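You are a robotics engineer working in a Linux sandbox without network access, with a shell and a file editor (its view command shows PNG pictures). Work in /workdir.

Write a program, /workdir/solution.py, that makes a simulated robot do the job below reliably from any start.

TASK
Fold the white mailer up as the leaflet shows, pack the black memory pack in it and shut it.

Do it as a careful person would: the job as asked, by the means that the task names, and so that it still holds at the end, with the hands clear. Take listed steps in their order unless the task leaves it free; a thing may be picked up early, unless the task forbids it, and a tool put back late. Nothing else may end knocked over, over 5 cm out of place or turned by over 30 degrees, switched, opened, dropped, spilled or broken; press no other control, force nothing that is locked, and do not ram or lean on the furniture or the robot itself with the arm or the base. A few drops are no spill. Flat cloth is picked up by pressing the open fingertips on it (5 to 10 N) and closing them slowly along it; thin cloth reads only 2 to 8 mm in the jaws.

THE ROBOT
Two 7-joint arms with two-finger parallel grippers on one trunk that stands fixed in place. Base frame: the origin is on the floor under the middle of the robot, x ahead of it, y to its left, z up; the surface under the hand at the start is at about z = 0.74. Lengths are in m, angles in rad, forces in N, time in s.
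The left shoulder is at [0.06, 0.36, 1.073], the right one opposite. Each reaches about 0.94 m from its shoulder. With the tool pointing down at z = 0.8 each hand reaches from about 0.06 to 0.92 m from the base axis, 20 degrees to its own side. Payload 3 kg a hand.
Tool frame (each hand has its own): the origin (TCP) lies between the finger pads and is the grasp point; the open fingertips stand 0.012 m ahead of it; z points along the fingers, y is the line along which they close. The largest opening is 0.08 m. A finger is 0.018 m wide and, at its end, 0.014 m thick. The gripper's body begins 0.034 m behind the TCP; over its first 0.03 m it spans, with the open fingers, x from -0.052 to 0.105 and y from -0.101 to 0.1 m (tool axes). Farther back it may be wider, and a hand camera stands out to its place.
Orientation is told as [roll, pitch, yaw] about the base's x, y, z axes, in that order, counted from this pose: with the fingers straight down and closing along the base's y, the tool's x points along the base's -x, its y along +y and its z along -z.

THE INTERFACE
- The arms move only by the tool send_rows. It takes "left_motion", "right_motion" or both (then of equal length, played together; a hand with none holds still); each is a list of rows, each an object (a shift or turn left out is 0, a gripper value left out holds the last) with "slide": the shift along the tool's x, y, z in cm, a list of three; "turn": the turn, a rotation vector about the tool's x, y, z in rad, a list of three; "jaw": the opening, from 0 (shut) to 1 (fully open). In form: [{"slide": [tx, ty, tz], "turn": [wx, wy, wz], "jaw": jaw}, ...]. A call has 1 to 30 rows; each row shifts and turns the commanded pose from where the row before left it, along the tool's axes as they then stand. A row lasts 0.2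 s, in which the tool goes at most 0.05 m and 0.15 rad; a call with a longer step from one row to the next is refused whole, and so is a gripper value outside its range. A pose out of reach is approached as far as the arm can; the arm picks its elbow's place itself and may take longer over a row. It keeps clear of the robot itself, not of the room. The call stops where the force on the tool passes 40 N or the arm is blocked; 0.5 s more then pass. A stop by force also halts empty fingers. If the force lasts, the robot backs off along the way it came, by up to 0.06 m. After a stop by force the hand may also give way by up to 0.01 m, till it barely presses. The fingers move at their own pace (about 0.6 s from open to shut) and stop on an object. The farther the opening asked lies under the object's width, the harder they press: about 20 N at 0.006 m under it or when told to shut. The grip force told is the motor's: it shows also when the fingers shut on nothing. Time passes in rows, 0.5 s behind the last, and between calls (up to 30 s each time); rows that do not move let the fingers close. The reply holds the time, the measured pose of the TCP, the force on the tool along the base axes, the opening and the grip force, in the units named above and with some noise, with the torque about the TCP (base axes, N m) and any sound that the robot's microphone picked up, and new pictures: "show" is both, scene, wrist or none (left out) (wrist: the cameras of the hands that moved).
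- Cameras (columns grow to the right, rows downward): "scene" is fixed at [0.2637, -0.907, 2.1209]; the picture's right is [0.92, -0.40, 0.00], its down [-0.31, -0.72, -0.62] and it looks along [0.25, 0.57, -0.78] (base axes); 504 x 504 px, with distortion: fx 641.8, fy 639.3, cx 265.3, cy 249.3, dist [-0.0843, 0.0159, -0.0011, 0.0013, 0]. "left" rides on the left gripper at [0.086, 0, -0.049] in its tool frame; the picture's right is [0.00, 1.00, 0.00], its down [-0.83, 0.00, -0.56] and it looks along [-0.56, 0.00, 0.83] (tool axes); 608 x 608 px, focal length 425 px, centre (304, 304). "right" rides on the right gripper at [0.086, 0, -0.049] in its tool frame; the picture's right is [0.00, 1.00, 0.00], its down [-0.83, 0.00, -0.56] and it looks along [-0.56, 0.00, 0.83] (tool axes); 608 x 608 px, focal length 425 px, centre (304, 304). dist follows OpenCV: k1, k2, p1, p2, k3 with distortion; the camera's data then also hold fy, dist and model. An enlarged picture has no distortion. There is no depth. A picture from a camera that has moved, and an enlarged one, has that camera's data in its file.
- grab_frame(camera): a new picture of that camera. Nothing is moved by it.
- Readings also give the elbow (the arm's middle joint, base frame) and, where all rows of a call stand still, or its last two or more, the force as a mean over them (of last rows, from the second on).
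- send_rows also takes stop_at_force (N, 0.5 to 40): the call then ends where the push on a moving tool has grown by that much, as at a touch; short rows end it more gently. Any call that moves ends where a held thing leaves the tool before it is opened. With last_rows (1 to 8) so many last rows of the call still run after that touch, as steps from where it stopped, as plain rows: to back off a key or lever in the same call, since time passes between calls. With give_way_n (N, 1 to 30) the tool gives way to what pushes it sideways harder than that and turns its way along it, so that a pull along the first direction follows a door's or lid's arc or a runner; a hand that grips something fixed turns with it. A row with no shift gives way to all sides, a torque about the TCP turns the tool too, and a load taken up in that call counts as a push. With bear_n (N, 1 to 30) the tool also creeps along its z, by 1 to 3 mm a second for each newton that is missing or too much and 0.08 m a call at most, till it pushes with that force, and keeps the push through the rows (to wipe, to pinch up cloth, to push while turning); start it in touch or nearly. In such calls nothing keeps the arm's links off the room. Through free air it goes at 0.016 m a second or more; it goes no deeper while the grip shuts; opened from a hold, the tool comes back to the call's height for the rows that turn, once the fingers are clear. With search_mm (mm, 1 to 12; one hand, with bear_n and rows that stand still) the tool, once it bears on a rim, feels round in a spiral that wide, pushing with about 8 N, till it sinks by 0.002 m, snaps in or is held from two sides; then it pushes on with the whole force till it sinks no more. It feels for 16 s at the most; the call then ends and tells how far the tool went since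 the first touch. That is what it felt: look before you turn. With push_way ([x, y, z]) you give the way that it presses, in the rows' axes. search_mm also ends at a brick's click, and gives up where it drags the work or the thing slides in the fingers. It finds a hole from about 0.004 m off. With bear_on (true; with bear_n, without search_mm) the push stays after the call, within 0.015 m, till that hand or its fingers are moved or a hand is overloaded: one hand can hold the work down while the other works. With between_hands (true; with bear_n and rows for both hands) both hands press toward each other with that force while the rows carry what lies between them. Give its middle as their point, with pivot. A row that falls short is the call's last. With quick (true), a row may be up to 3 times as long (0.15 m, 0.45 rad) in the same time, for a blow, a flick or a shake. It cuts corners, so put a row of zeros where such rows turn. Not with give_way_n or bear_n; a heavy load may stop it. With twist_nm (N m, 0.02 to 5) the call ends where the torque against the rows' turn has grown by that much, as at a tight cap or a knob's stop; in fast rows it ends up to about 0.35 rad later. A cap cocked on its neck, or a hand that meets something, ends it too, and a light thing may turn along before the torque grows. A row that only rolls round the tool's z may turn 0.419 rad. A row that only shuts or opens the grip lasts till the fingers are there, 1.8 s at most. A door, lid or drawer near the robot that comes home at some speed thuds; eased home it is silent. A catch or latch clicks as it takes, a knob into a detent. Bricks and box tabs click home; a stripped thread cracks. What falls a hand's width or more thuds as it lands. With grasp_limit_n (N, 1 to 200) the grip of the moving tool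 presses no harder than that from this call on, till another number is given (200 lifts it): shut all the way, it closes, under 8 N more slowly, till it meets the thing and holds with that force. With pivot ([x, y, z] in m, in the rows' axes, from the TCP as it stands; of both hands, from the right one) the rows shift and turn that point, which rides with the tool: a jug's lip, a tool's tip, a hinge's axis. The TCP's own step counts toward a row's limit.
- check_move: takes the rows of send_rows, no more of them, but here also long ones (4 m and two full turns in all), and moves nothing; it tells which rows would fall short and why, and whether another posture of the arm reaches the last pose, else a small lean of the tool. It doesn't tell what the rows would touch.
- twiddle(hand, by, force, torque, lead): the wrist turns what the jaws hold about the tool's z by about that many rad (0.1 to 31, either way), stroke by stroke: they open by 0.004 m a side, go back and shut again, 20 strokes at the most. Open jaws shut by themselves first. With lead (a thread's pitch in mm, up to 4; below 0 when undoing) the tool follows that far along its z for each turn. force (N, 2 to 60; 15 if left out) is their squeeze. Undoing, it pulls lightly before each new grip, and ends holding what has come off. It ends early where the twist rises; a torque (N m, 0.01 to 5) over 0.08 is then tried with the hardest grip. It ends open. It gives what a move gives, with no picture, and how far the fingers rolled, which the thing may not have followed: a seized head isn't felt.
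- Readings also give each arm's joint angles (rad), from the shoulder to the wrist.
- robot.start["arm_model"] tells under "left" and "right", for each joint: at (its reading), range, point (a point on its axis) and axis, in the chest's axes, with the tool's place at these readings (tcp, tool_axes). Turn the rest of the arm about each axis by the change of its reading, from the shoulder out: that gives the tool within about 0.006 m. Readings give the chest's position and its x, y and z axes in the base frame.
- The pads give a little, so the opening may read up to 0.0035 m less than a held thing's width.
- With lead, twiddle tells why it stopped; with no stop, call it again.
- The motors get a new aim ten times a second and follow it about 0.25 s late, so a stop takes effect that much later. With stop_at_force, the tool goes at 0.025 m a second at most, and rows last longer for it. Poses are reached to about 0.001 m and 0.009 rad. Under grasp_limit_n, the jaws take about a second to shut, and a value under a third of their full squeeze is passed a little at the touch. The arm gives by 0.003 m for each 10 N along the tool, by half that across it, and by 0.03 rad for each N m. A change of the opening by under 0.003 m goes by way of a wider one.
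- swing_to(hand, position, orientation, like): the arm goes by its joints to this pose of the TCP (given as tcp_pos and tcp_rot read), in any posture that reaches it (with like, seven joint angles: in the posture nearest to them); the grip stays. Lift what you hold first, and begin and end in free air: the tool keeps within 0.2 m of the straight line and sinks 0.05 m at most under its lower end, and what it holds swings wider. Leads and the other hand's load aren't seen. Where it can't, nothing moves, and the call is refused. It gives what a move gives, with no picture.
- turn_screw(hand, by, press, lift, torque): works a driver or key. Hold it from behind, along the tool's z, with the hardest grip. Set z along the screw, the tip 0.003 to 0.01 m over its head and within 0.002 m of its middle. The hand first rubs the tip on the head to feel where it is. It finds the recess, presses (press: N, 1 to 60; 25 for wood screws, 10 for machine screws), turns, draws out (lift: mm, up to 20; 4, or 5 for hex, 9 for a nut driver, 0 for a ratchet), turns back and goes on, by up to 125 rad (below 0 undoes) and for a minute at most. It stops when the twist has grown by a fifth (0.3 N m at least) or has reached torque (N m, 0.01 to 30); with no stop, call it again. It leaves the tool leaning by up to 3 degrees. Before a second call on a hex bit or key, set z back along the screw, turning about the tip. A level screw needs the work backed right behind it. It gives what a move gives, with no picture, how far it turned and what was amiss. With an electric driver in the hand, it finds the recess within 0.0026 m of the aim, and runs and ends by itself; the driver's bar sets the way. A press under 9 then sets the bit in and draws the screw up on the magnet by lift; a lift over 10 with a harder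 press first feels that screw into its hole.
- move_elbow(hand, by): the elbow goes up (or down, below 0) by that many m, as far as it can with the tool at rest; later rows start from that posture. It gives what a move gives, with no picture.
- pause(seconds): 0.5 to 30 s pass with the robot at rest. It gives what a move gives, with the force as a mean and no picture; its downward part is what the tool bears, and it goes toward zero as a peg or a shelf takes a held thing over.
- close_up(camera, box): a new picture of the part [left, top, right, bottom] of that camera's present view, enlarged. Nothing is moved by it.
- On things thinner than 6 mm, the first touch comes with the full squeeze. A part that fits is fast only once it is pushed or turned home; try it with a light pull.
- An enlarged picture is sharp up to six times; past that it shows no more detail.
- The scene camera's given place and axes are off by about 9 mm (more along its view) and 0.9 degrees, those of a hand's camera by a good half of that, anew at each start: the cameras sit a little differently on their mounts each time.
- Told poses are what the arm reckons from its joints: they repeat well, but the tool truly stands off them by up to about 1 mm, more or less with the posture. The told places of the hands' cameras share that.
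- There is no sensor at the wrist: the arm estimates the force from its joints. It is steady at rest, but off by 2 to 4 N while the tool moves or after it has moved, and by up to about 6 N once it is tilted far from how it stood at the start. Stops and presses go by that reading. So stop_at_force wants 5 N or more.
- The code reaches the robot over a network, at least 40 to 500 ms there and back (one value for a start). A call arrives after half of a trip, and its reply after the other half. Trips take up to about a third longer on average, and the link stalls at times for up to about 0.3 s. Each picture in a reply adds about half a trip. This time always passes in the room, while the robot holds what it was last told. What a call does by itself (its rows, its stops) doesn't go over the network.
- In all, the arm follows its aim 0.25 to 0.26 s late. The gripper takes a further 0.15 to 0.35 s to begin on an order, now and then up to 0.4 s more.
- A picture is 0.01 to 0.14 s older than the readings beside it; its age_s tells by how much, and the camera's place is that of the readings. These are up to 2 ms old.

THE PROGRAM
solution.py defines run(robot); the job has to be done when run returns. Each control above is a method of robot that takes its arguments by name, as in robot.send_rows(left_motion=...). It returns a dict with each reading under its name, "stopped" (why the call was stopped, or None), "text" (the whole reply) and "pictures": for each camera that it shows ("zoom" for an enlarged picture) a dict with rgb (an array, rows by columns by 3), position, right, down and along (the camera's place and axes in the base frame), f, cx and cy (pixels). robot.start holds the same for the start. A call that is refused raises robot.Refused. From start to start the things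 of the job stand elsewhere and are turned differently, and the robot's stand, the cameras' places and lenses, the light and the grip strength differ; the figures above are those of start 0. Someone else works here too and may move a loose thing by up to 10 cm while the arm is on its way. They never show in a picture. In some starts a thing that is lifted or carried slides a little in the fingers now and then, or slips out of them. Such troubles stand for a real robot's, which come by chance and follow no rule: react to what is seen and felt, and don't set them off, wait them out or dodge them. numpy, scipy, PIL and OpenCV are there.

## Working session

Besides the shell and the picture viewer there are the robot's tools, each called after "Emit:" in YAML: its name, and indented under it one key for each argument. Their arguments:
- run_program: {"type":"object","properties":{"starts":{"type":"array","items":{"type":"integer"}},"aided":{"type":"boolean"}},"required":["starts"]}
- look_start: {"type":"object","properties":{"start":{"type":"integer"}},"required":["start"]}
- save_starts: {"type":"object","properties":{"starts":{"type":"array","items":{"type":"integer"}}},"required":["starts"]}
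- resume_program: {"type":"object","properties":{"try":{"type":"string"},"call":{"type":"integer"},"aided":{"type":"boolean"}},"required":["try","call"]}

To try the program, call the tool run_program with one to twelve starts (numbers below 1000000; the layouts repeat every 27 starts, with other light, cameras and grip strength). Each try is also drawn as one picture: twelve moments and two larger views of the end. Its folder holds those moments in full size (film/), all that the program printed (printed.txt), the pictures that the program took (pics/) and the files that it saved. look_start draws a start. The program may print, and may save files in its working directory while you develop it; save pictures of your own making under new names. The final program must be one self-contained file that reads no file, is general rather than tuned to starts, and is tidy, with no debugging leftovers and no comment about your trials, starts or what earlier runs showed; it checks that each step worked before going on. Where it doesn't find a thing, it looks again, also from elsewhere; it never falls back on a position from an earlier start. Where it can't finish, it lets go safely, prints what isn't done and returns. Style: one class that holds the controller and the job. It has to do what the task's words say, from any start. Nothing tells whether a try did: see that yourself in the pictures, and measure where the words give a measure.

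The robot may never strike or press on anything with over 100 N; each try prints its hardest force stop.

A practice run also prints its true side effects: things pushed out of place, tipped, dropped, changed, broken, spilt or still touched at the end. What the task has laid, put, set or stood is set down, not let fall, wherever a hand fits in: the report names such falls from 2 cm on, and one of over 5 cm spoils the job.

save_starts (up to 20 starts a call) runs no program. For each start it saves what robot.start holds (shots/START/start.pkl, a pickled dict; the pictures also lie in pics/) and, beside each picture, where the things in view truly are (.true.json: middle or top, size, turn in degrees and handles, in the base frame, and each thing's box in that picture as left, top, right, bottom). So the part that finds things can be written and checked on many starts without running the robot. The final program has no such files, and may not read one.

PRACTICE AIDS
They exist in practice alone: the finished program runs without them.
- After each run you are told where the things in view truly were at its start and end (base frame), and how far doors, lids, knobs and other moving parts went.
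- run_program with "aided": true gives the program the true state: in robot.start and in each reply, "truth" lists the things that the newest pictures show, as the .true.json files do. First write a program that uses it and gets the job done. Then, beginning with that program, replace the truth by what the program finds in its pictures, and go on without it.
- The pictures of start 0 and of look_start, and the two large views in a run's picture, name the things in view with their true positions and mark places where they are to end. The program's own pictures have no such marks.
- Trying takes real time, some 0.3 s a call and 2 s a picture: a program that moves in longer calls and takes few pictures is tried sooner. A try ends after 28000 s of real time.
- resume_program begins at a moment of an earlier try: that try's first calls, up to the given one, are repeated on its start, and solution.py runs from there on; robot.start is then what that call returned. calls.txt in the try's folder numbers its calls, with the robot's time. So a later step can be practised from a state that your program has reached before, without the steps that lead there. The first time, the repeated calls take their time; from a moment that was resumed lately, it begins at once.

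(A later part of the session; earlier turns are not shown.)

View /workdir/v/scenes0.png

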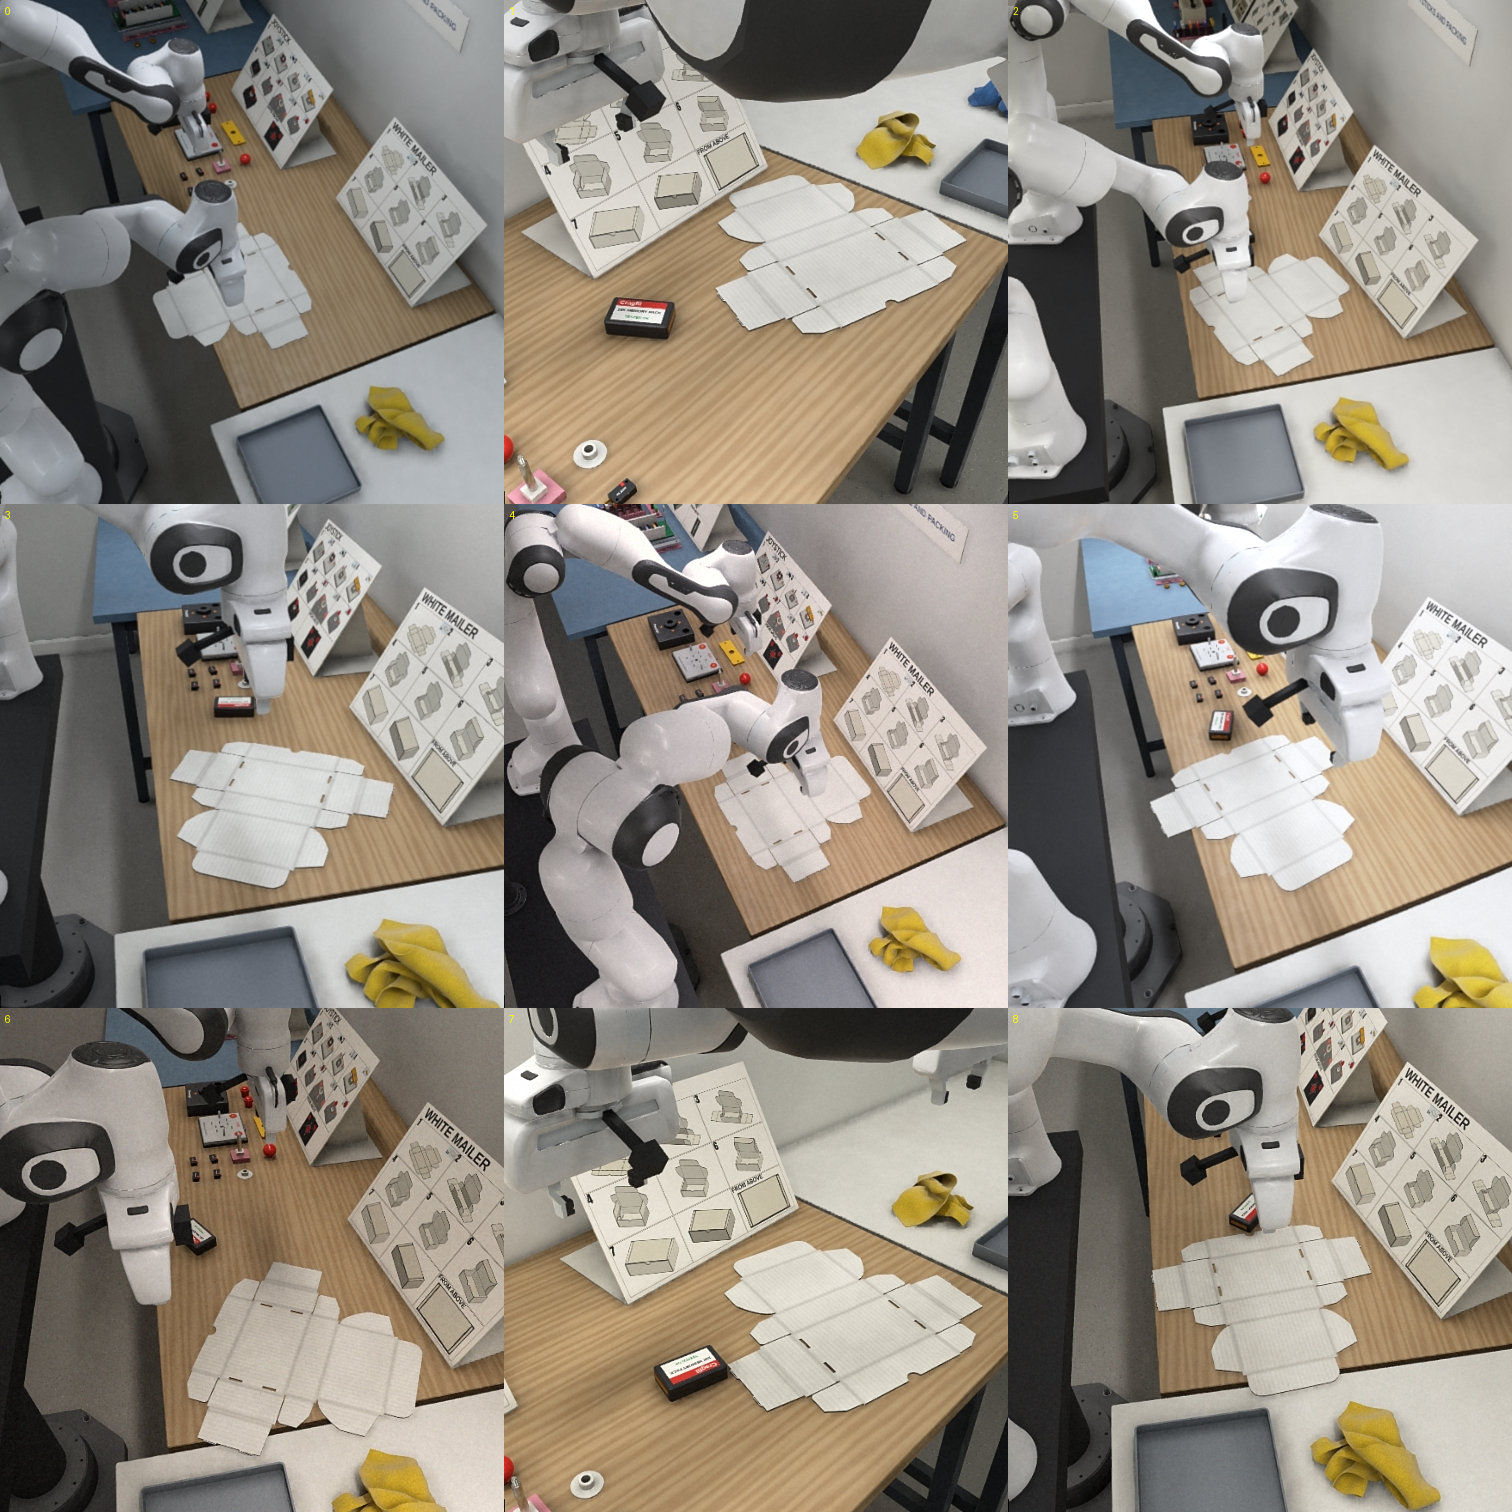

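View /workdir/v/scenes1.png

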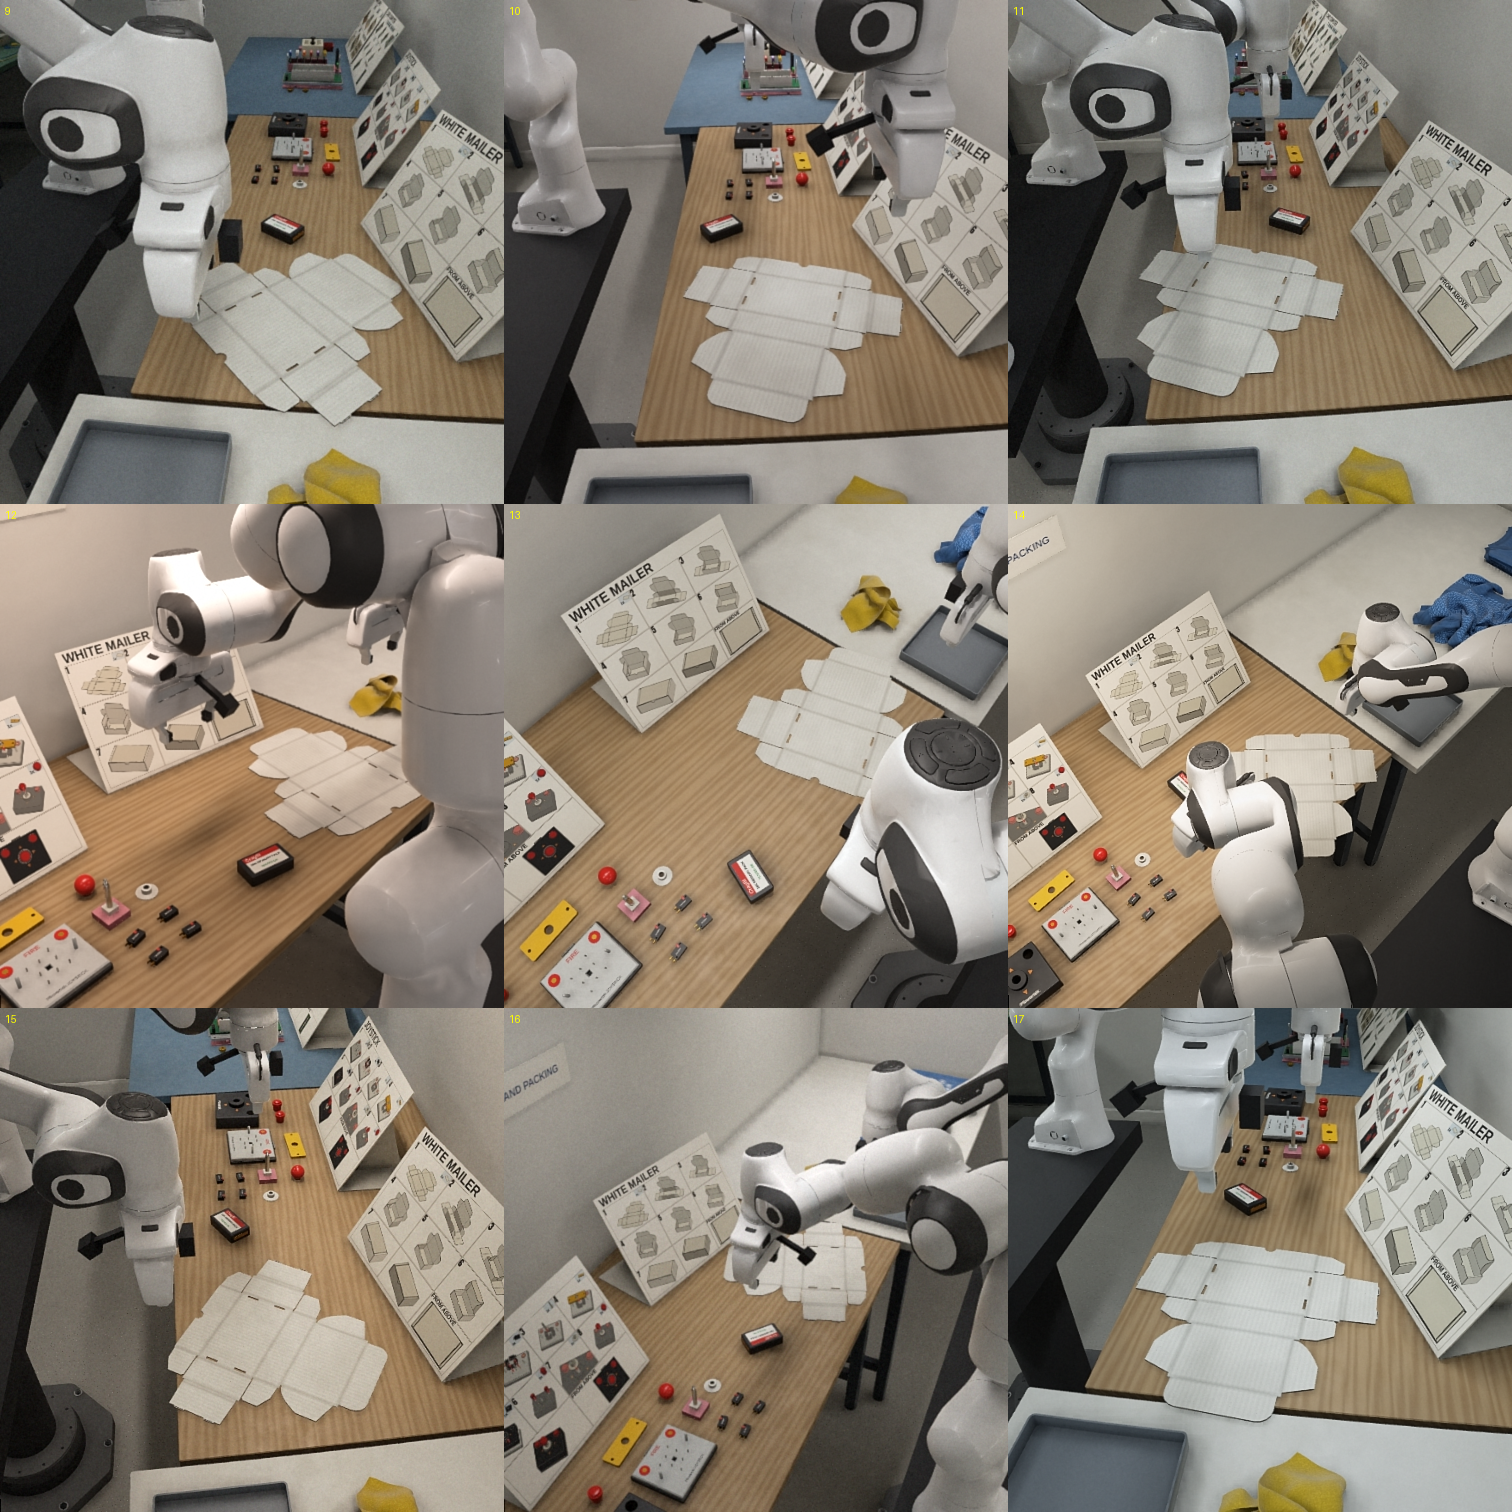

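View /workdir/v/scenes2.png

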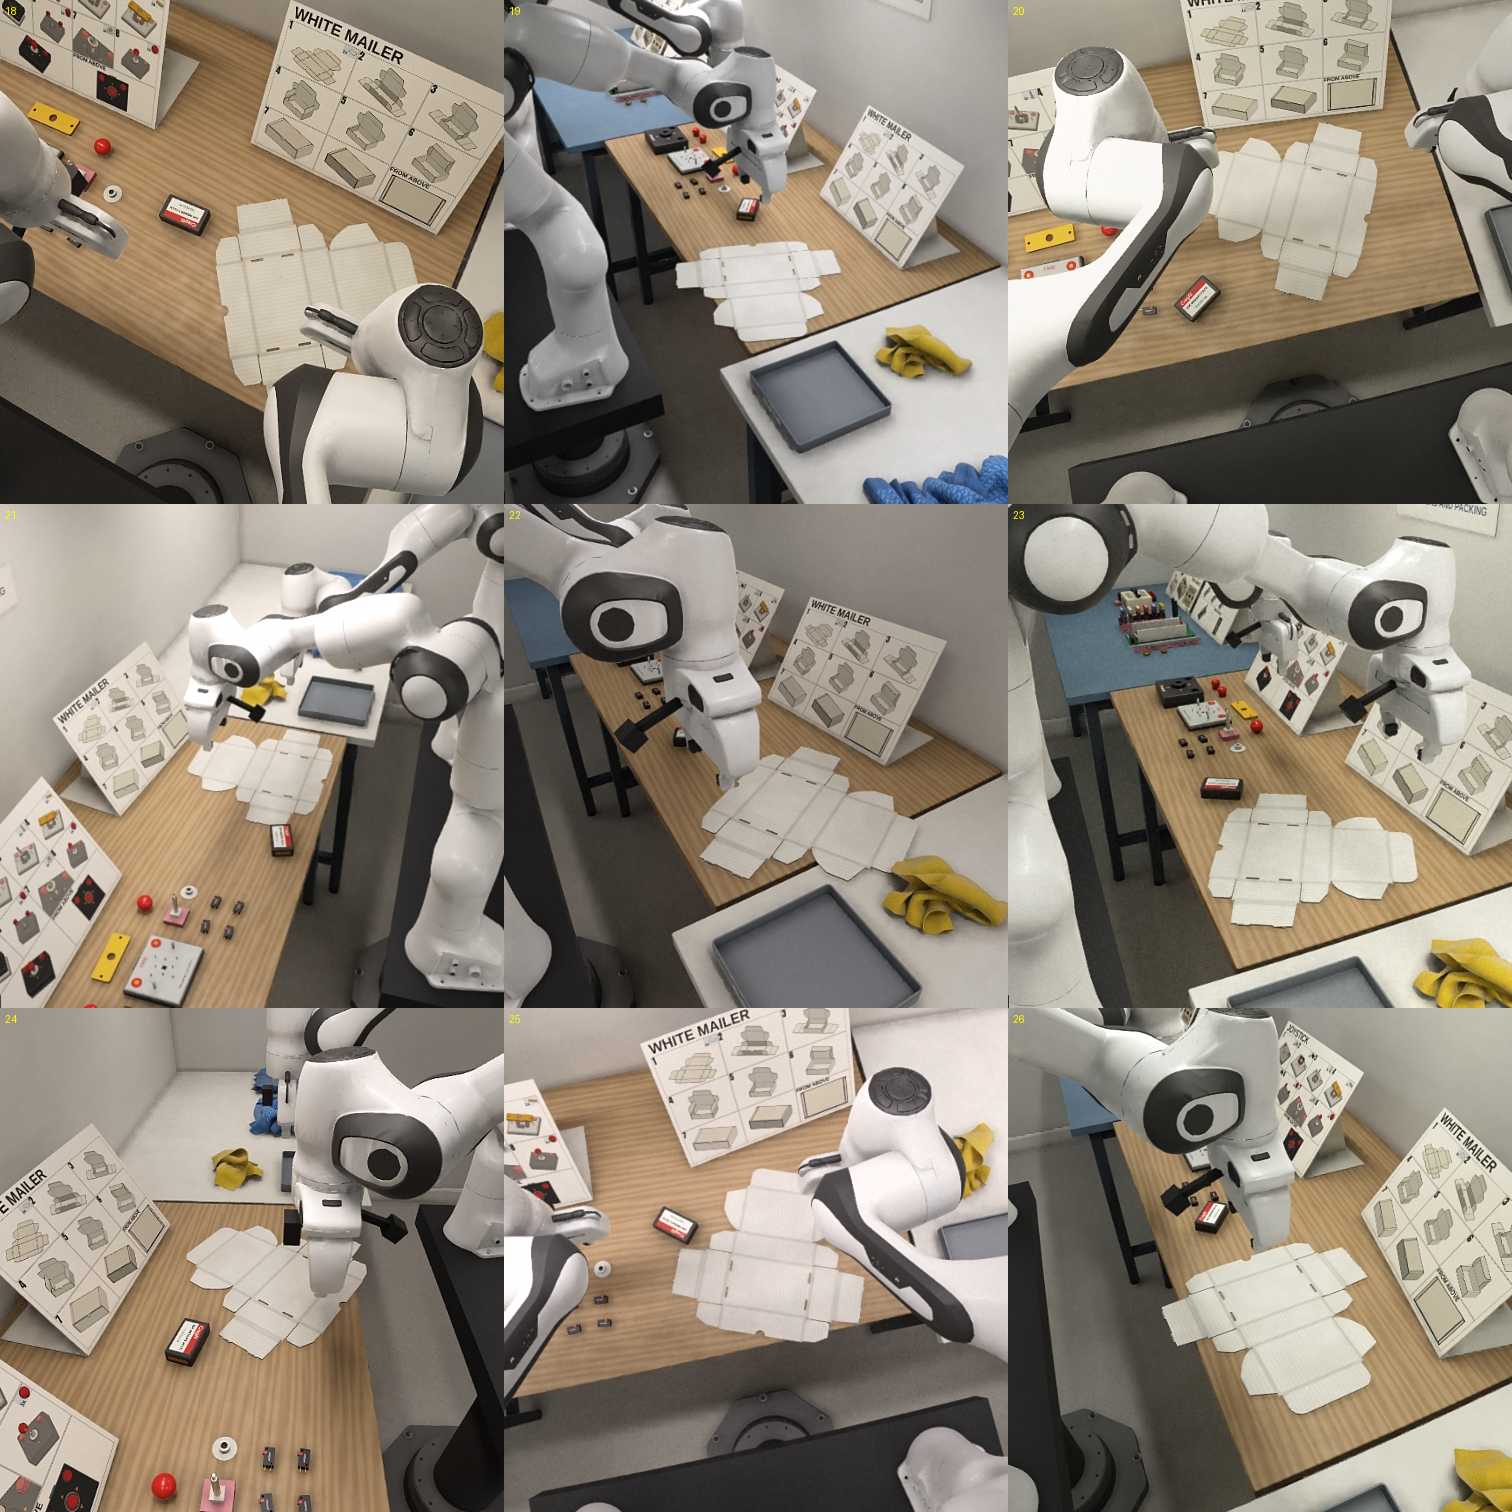

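```bash
cd /workdir; python3 - <<'E'
import json,glob,pickle
import numpy as np
for s in range(27):
    th={}
    for c in ['scene','left','right']:
        for t in json.load(open(f'shots/{s}/pics/000_{c}.true.json'))['things']: th[t['name']]=t
    if s in (10,25):
        for k,t in th.items():
            t.pop('box',0)
            print(t)
    for k in ['mailer leaflet']:
        t=th.get(k)
        if t: print(s,t['centre'],t['size'],t['yaw'])
E
cat > solution.py <<'E'
import numpy as np
from PIL import Image
def run(robot):
    r=robot.close_up(camera='scene',box=[130,0,370,180])
    print(r['text'])
    r=robot.close_up(camera='scene',box=[140,10,250,120])
    r=robot.close_up(camera='scene',box=[240,0,350,110])
    r=robot.close_up(camera='scene',box=[170,70,280,180])
    r=robot.close_up(camera='scene',box=[250,50,360,160])
    r=robot.close_up(camera='left',box=[0,440,168,608])
    r=robot.close_up(camera='left',box=[440,440,608,608])
E
```

```text
{'name': 'white mailer', 'centre': [0.576, 0.022, 0.741], 'size': [0.186, 0.113, 0.003], 'yaw': 162.0, 'tilt': 0, 'foot_top_z': [0.74, 0.743]}
{'name': 'black memory pack', 'centre': [0.431, 0.258, 0.753], 'size': [0.088, 0.052, 0.026], 'yaw': 32.0, 'tilt': 0, 'foot_top_z': [0.74, 0.766]}
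{'name': 'white mailer inside', 'top': [0.575, 0.018, 0.743], 'size': [0.142, 0.086], 'yaw': 162.0}
{'name': 'white mailer left back ear', 'centre': [0.66, -0.091, 0.741], 'handles': [[0.68, -0.093, 0.741]], 'moves': 'turns', 'axis': [-0.3, -0.95, 0.0], 'pivot': [0.636, -0.085, 0.741], 'now': 0.0, 'shut_open': [90.0, 0.0]}
{'name': 'white mailer left lid wing', 'centre': [0.622, -0.166, 0.741], 'handles': [[0.634, -0.183, 0.741]], 'moves': 'turns', 'axis': [-0.3, -0.95, 0.0], 'pivot': [0.604, -0.158, 0.741], 'now': 0.0, 'shut_open': [90.0, 0.0]}
{'name': 'white mailer left wall top', 'centre': [0.719, -0.023, 0.741], 'moves': 'turns', 'axis': [-0.3, -0.95, 0.0], 'pivot': [0.715, -0.022, 0.741], 'now': 0.0, 'shut_open': [90.0, 0.0]}
{'name': 'white mailer left outer wall', 'centre': [0.69, -0.014, 0.741], 'moves': 'turns', 'axis': [-0.3, -0.95, 0.0], 'pivot': [0.665, -0.006, 0.741], 'now': -0.0, 'shut_open': [90.0, 0.0]}
{'name': 'white mailer left inner wall', 'centre': [0.746, -0.032, 0.741], 'handles': [[0.764, -0.038, 0.741]], 'moves': 'turns', 'axis': [-0.3, -0.95, 0.0], 'pivot': [0.722, -0.024, 0.741], 'now': 0.0, 'shut_open': [90.0, 0.0]}
{'name': 'steel stick', 'centre': [0.563, 0.486, 0.784], 'size': [0.02, 0.02, 0.076], 'yaw': -90.0, 'tilt': 0, 'foot_top_z': [0.746, 0.822]}
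{'name': 'microswitch', 'centre': [0.445, 0.427, 0.745], 'size': [0.035, 0.019, 0.01], 'yaw': -97.0, 'tilt': 0, 'foot_top_z': [0.74, 0.75]}
{'name': 'white dust washer', 'centre': [0.563, 0.412, 0.746], 'size': [0.038, 0.038, 0.012], 'yaw': 90.0, 'tilt': 0, 'foot_top_z': [0.74, 0.752]}
{'name': 'white mailer back wall', 'centre': [0.55, -0.057, 0.741], 'moves': 'turns', 'axis': [-0.95, 0.3, 0.0], 'pivot': [0.559, -0.032, 0.741], 'now': -0.0, 'shut_open': [90.0, 0.0]}
{'name': 'white mailer lid', 'centre': [0.526, -0.134, 0.741], 'moves': 'turns', 'axis': [-0.95, 0.3, 0.0], 'pivot': [0.542, -0.082, 0.741], 'now': -0.0, 'shut_open': [90.0, 0.0]}
{'name': 'mailer leaflet', 'centre': [0.881, 0.085, 0.873], 'size': [0.42, 0.193, 0.265], 'yaw': -76.0, 'tilt': 0, 'foot_top_z': [0.74, 1.005]}
{'name': 'pink stick holder', 'centre': [0.563, 0.486, 0.747], 'size': [0.044, 0.044, 0.014], 'yaw': -90.0, 'tilt': 0, 'foot_top_z': [0.74, 0.754]}
10 [0.881, 0.085, 0.873] [0.42, 0.193, 0.265] -76.0
{'name': 'white mailer', 'centre': [0.5, -0.09, 0.741], 'size': [0.186, 0.113, 0.003], 'yaw': -111.0, 'tilt': 0, 'foot_top_z': [0.74, 0.743]}
{'name': 'black memory pack', 'centre': [0.673, 0.083, 0.753], 'size': [0.088, 0.052, 0.026], 'yaw': 50.0, 'tilt': 0, 'foot_top_z': [0.74, 0.766]}
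{'name': 'white mailer inside', 'top': [0.504, -0.091, 0.743], 'size': [0.142, 0.086], 'yaw': -111.0}
{'name': 'steel stick', 'centre': [0.613, 0.336, 0.784], 'size': [0.02, 0.02, 0.076], 'yaw': -90.0, 'tilt': 0, 'foot_top_z': [0.746, 0.822]}
{'name': 'white dust washer', 'centre': [0.613, 0.262, 0.746], 'size': [0.038, 0.038, 0.012], 'yaw': 90.0, 'tilt': 0, 'foot_top_z': [0.74, 0.752]}
{'name': 'microswitch', 'centre': [0.494, 0.346, 0.745], 'size': [0.035, 0.019, 0.01], 'yaw': -86.0, 'tilt': 0, 'foot_top_z': [0.74, 0.75]}
{'name': 'pink stick holder', 'centre': [0.613, 0.336, 0.747], 'size': [0.044, 0.044, 0.014], 'yaw': -90.0, 'tilt': 0, 'foot_top_z': [0.74, 0.754]}
{'name': 'red ball knob', 'centre': [0.689, 0.33, 0.758], 'size': [0.035, 0.033, 0.036], 'yaw': 90.0, 'tilt': 0, 'foot_top_z': [0.74, 0.776]}
{'name': 'white mailer right lid wing', 'centre': [0.617, -0.244, 0.741], 'handles': [[0.623, -0.265, 0.741]], 'moves': 'turns', 'axis': [-0.93, 0.37, 0.0], 'pivot': [0.622, -0.226, 0.741], 'now': 0.0, 'shut_open': [90.0, 0.0]}
{'name': 'white mailer right back ear', 'centre': [0.534, -0.226, 0.741], 'handles': [[0.523, -0.243, 0.741]], 'moves': 'turns', 'axis': [-0.93, 0.37, 0.0], 'pivot': [0.545, -0.204, 0.741], 'now': 0.0, 'shut_open': [90.0, 0.0]}
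{'name': 'white mailer lid', 'centre': [0.653, -0.15, 0.741], 'moves': 'turns', 'axis': [-0.37, -0.93, 0.0], 'pivot': [0.602, -0.13, 0.741], 'now': -0.0, 'shut_open': [90.0, 0.0]}
{'name': 'white mailer back wall', 'centre': [0.578, -0.12, 0.741], 'moves': 'turns', 'axis': [-0.37, -0.93, 0.0], 'pivot': [0.553, -0.11, 0.741], 'now': -0.0, 'shut_open': [90.0, 0.0]}
{'name': 'white mailer left inner wall', 'centre': [0.566, 0.077, 0.741], 'handles': [[0.572, 0.094, 0.741]], 'moves': 'turns', 'axis': [0.93, -0.37, 0.0], 'pivot': [0.556, 0.053, 0.741], 'now': 0.0, 'shut_open': [90.0, 0.0]}
```

Emit:
run_program:
  starts: [25]
  aided: true

```text
start 25: the program ran to its end; ended at 1 s after 7 calls; force stops 0; side effects: none; picture: runs/003_start25/film.png
truly, at the start (base frame, m): white mailer middle [0.5, -0.09, 0.741], turned -111.0 degrees; black memory pack middle [0.673, 0.083, 0.753], turned 50.0 degrees; white mailer inside top [0.504, -0.091, 0.743], turned -111.0 degrees; steel stick middle [0.613, 0.336, 0.784], turned -90.0 degrees; white dust washer middle [0.613, 0.262, 0.746], turned 90.0 degrees; microswitch middle [0.546, 0.278, 0.745], turned -93.0 degrees; pink stick holder middle [0.613, 0.336, 0.747], turned -90.0 degrees; red ball knob middle [0.689, 0.33, 0.758], turned 90.0 degrees; white mailer right lid wing middle [0.617, -0.244, 0.741], turned to 0.0 degrees (shut 90.0, open 0.0); microswitch middle [0.495, 0.278, 0.745], turned -97.0 degrees; microswitch middle [0.546, 0.346, 0.745], turned -81.0 degrees; white mailer right back ear middle [0.534, -0.226, 0.741], turned to 0.0 degrees (shut 90.0, open 0.0); microswitch middle [0.494, 0.346, 0.745], turned -86.0 degrees; white mailer lid middle [0.653, -0.15,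 0.741], turned to -0.0 degrees (shut 90.0, open 0.0); white mailer back wall middle [0.578, -0.12, 0.741], turned to -0.0 degrees (shut 90.0, open 0.0); white mailer left inner wall middle [0.566, 0.077, 0.741], turned to 0.0 degrees (shut 90.0, open 0.0)
truly, at the end (base frame, m): white mailer middle [0.5, -0.09, 0.741], turned -111.0 degrees; black memory pack middle [0.673, 0.083, 0.753], turned 50.0 degrees; white mailer inside top [0.504, -0.091, 0.743], turned -111.0 degrees; steel stick middle [0.613, 0.336, 0.784], turned -90.0 degrees; white dust washer middle [0.613, 0.262, 0.746], turned 90.0 degrees; microswitch middle [0.546, 0.278, 0.745], turned -93.0 degrees; pink stick holder middle [0.613, 0.336, 0.747], turned -90.0 degrees; red ball knob middle [0.689, 0.33, 0.758], turned 90.0 degrees; white mailer right lid wing middle [0.617, -0.244, 0.741], turned to 0.0 degrees (shut 90.0, open 0.0); microswitch middle [0.495, 0.278, 0.745], turned -97.0 degrees; microswitch middle [0.546, 0.346, 0.745], turned -81.0 degrees; white mailer right back ear middle [0.534, -0.226, 0.741], turned to 0.0 degrees (shut 90.0, open 0.0); microswitch middle [0.494, 0.346, 0.745], turned -86.0 degrees; white mailer lid middle [0.653, -0.15, 0.741], turned to -0.0 degrees (shut 90.0, open 0.0); white mailer back wall middle [0.578, -0.12, 0.741], turned to -0.0 degrees (shut 90.0, open 0.0); white mailer left inner wall middle [0.566, 0.077, 0.741], turned to 0.0 degrees (shut 90.0, open 0.0)
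truly, parts that move: white mailer right lid wing turns from 90 (shut) to 0 (open) degrees: 0 at the start, 0 to 0 on the way, 0 at the end; white mailer right back ear turns from 90 (shut) to 0 (open) degrees: 0 at the start, 0 to 0 on the way, 0 at the end; white mailer lid turns from 90 (shut) to 0 (open) degrees: -0 at the start, -0 to -0 on the way, -0 at the end; white mailer back wall turns from 90 (shut) to 0 (open) degrees: -0 at the start, -0 to -0 on the way, -0 at the end; white mailer left inner wall turns from 90 (shut) to 0 (open) degrees: 0 at the start, 0 to 0 on the way, 0 at the end
2.04 times; it has an f, cx and cy of its own
```

```bash
cd /workdir; ls -R runs; cat runs/003_start25/calls.txt
```

```text
runs:
003_start25

runs/003_start25:
calls.txt
film
film.png
pics
printed.txt
solution.py

runs/003_start25/film:
00_0s.png
01_0s.png
02_0s.png
03_0s.png
04_0s.png
05_0s.png
06_1s.png
07_1s.png
08_1s.png
09_1s.png
10_1s.png
11_1s.png

runs/003_start25/pics:
000_left.json
000_left.png
000_right.json
000_right.png
000_scene.json
000_scene.png
001_zoom.json
001_zoom.png
002_zoom.json
002_zoom.png
003_zoom.json
003_zoom.png
004_zoom.json
004_zoom.png
005_zoom.json
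005_zoom.png
006_zoom.json
006_zoom.png
007_zoom.json
007_zoom.png
1 0.1 s close_up
2 0.2 s close_up
3 0.4 s close_up
4 0.5 s close_up
5 0.6 s close_up
6 0.7 s close_up
7 0.8 s close_up
```

View /workdir/runs/003_start25/pics/001_zoom.png

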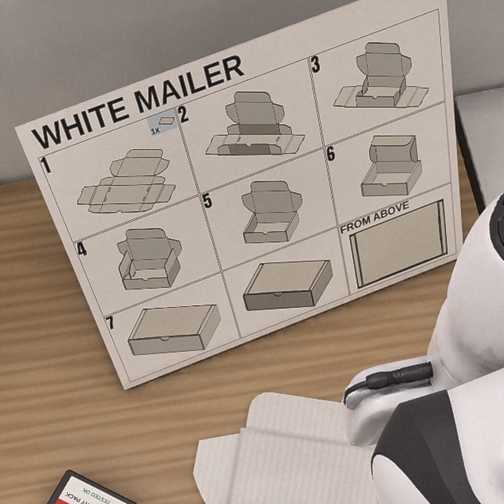

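```bash
cd /workdir; cat > mont.py <<'E'
import sys
from PIL import Image, ImageDraw
def mont(files,out,cols=3,size=500):
    rows=(len(files)+cols-1)//cols
    im=Image.new('RGB',(cols*size,rows*size))
    for i,f in enumerate(files):
        a=Image.open(f).convert('RGB'); s=size/max(a.size); a=a.resize((int(a.size[0]*s),int(a.size[1]*s)),Image.LANCZOS)
        ImageDraw.Draw(a).text((4,4),f.split('/')[-1],fill=(255,255,0))
        im.paste(a,((i%cols)*size,(i//cols)*size))
    im.save(out)
if __name__=='__main__':
    mont(sys.argv[4:],sys.argv[1],int(sys.argv[2]),int(sys.argv[3]))
E
python3 mont.py v/a.png 3 520 runs/003_start25/pics/00[2-7]_zoom.png
```

```text
(no output)
```

View /workdir/v/a.png

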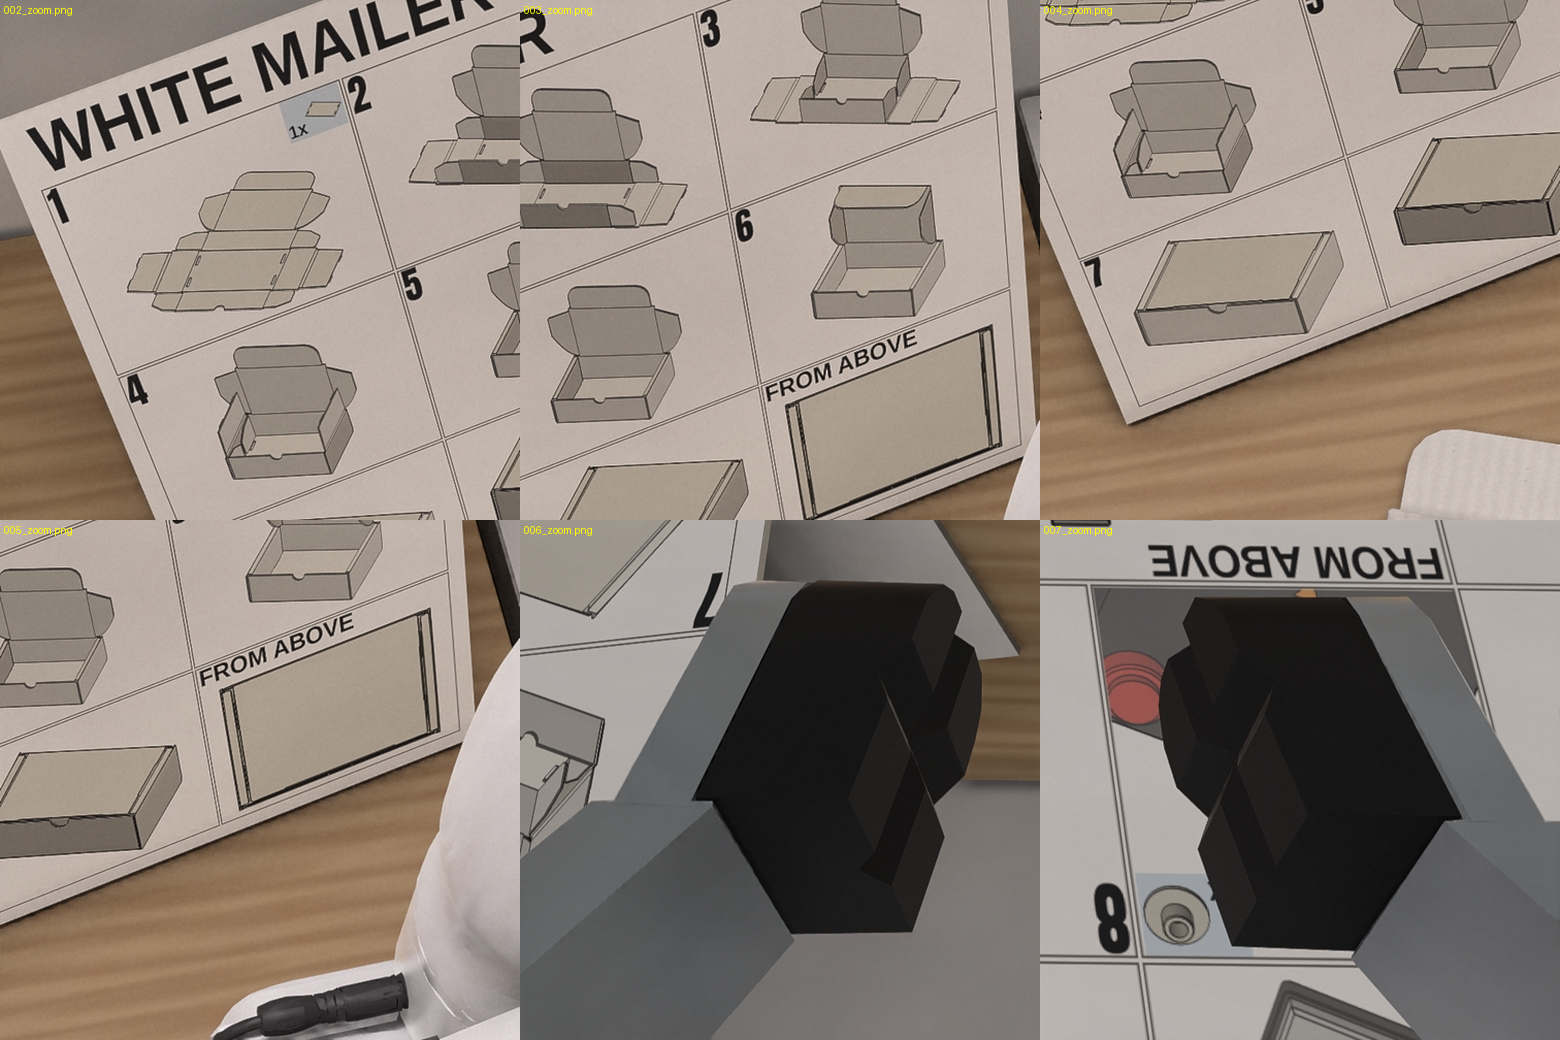

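```bash
cd /workdir; python3 - <<'E'
import json,glob,collections
import numpy as np
acc=collections.defaultdict(list)
for s in range(27):
    th={}
    for c in ['scene','left','right']:
        for t in json.load(open(f'shots/{s}/pics/000_{c}.true.json'))['things']: th[t['name']]=t
    m=th['white mailer']; a=np.radians(m['yaw']); R=np.array([[np.cos(a),np.sin(a)],[-np.sin(a),np.cos(a)]]); c=np.array(m['centre'][:2])
    for k,t in th.items():
        if 'pivot' in t:
            acc[k].append(np.r_[R@(np.array(t['pivot'][:2])-c),R@(np.array(t['centre'][:2])-c),R@np.array(t['axis'][:2]), R@(np.array(t['handles'][0][:2])-c) if 'handles' in t else [0,0]])
    sw=th.get('steel stick'); pl=th.get('pink stick holder')
    print(s, sw and (sw['centre'],sw['yaw']), [ (k,th[k]['centre'],th[k]['yaw']) for k in ['grey cloth tray','yellow polishing cloth'] if k in th])
np.set_printoptions(precision=1,suppress=True,linewidth=200)
for k in sorted(acc): print(k.ljust(32),len(acc[k]),np.mean(acc[k],0)*1000)
E
cat > lib0.py <<'E'
import numpy as np, pickle, time
from scipy.spatial.transform import Rotation as Rot
R0=np.diag([-1.,1.,-1.])
np.set_printoptions(precision=4,suppress=True,linewidth=200)
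def rot(axis,deg): return Rot.from_euler(axis,deg,degrees=True).as_matrix()
def T(p,R):
    M=np.eye(4); M[:3,:3]=R; M[:3,3]=p; return M
def tr(*p): return T(p,np.eye(3))
def rt(axis,deg): return T([0,0,0],rot(axis,deg))
def interp(A,B,s):
    w=Rot.from_matrix(A[:3,:3].T@B[:3,:3]).as_rotvec()
    return T(A[:3,3]+(B[:3,3]-A[:3,3])*s, A[:3,:3]@Rot.from_rotvec(w*s).as_matrix())
def gap(A,B):
    return np.linalg.norm(A[:3,3]-B[:3,3]), Rot.from_matrix(A[:3,:3].T@B[:3,:3]).magnitude()
class Rig:
    def __init__(s,robot):
        s.r=robot; s.last=dict(robot.start); s.cmd={h:s.pose(h) for h in('left','right')}; s.th={}; s.n=0; s.take(robot.start); s.n=0
    def pose(s,h):
        return T(s.last[h+'_tcp_pos'],Rot.from_euler('xyz',s.last[h+'_tcp_rot']).as_matrix()@R0)
    def take(s,r):
        s.n+=1
        s.last.update({k:v for k,v in r.items() if k!='pictures'}); s.pics=r.get('pictures',{})
        t=r.get('truth')
        if t:
            s.fresh=set()
            for x in (t['things'] if isinstance(t,dict) else t): s.th[x['name'].replace('white mailer ','')]=x; s.fresh.add(x['name'].replace('white mailer ',''))
        for l in r.get('text','').split('\n'):
            if any(w in l.lower() for w in('sound','click','thud','heard','short')): print('   [%d] '%s.n+l[:300])
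        return r
    def box(s):
        m=s.th['white mailer']; return T([m['centre'][0],m['centre'][1],0.74],rot('z',m['yaw']))
    def angles(s):
        m=s.th['white mailer']
        return '[%d] box %s %s tilt %s | '%(s.n,m['centre'],m['yaw'],m['tilt'])+', '.join('%s %g'%(k,s.th[k]['now']) for k in sorted(s.fresh) if 'now' in s.th[k] and abs(s.th[k]['now'])>0.4)
    def rows(s,h,poses,jaws=None):
        out=[]; A=s.cmd[h]
        for i,B in enumerate(poses):
            D=np.linalg.inv(A)@B
            row={'slide':[float(x) for x in D[:3,3]*100],'turn':[float(x) for x in Rot.from_matrix(D[:3,:3]).as_rotvec()]}
            if jaws is not None and jaws[i] is not None: row['jaw']=float(jaws[i])
            out.append(row); A=B
        return out
    def go(s,left=None,right=None,step=0.04,turn=0.12,jaw=None,show=None,**kw):
        w={h:(p if isinstance(p,list) else [p]) for h,p in(('left',left),('right',right)) if p is not None}
        N=max(len(p) for p in w.values())
        for h in w: w[h]=w[h]+[w[h][-1]]*(N-len(w[h]))
        path={h:[] for h in w}; prev={h:s.cmd[h] for h in w}
        for i in range(N):
            n=max(1,max(int(np.ceil(max(gap(prev[h],w[h][i])[0]/step,gap(prev[h],w[h][i])[1]/turn)-1e-6)) for h in w))
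            for h in w:
                path[h]+=[interp(prev[h],w[h][i],(k+1)/n) for k in range(n)]; prev[h]=w[h][i]
        n=len(next(iter(path.values())))
        for a in range(0,n,30):
            args={}
            for h in w:
                P=path[h][a:a+30]; j=jaw.get(h) if isinstance(jaw,dict) else jaw
                args[h+'_motion']=s.rows(h,P,[j]*len(P))
            if show and a+30>=n: args['show']=show
            r=s.take(s.r.send_rows(**args,**kw))
            for h in w: s.cmd[h]=path[h][min(a+30,n)-1]
            if r['stopped'] or 'bear_n' in kw:
                if r['stopped']: print('   [%d] stopped:'%s.n,r['stopped'])
                for h in w: s.cmd[h]=s.pose(h)
                break
        for h in w:
            d,a=gap(s.cmd[h],s.pose(h))
            if d>0.004 or a>0.04: print('   [%d] %s off by %.4f %.3f'%(s.n,h,d,a))
        return r
    def grab(s,c): return s.take(s.r.grab_frame(camera=c))
    def zoom(s,c,b): return s.take(s.r.close_up(camera=c,box=[int(x) for x in b]))
    def jaw(s,h,j,n=4): return s.go(**{h:[s.cmd[h]]*n},jaw=j)
    def f(s,h): return np.array(s.last[h+'_force'])
E
cat > e1.py <<'E'
def run(robot):
    g=Rig(robot); B=g.box(); print(robot.start['truth'].keys() if isinstance(robot.start['truth'],dict) else type(robot.start['truth']))
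    t0=time.time()
    look=rot('y',34.1)@R0
    c=(B@[0,0.08,0,1])[:3]
    def cam(p,h): return T(np.array(p)+[0,0,h]-look@[0.086,0,-0.049],look)
    r=g.go(left=T([0.45,0.35,1.0],R0),right=cam(c,0.36),show='both'); print(r['text']); print(r.keys())
    for q in [(0,0),(1,0),(0,1),(1,1)]:
        g.zoom('right',[20+q[0]*270,0+q[1]*280,20+q[0]*270+300,q[1]*280+300])
    print(time.time()-t0)
    p=(B@[0.12,0,0,1])[:3]
    g.go(right=cam(p,0.16),show='wrist')
    g.go(right=T(B[:3,3]+[0,0,0.03],R0),jaw=0)
    r=g.go(right=T(B[:3,3]+[0,0,0.0],R0),step=0.002,stop_at_force=5); print(r['text'])
    r=g.go(right=g.cmd['right']); print(g.pose('right')[:3,3],g.f('right'))
    for i in range(3):
        r=g.go(right=[tr(0,0,-0.001)@g.cmd['right']]*3); print(g.cmd['right'][:3,3],g.pose('right')[:3,3],g.f('right'))
    for i in range(6):
        r=g.go(right=[tr(0,0,0.001)@g.cmd['right']]*3); print(g.cmd['right'][:3,3],g.pose('right')[:3,3],g.f('right'))
    print(time.time()-t0)
    # look at the other hand
    H=T([0.5,-0.1,0.95],R0)
    Lr=rot('x',-60)@rot('z',-90)@R0
    g.go(right=H,left=T([0.5,0.2,0.93],Lr),jaw={'right':0.5},show='wrist')
    g.go(right=H@rt('z',-90),left=g.cmd['left'],show='wrist')
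    g.go(right=H@rt('z',90),left=g.cmd['left'],show='wrist')
    print(time.time()-t0, g.last['clock'])
E
cat lib0.py e1.py > solution.py
```

```text
0 ([0.713, 0.436, 0.784], -90.0) []
Traceback (most recent call last):
  File "<stdin>", line 13, in <module>
KeyError: 'yaw'
```

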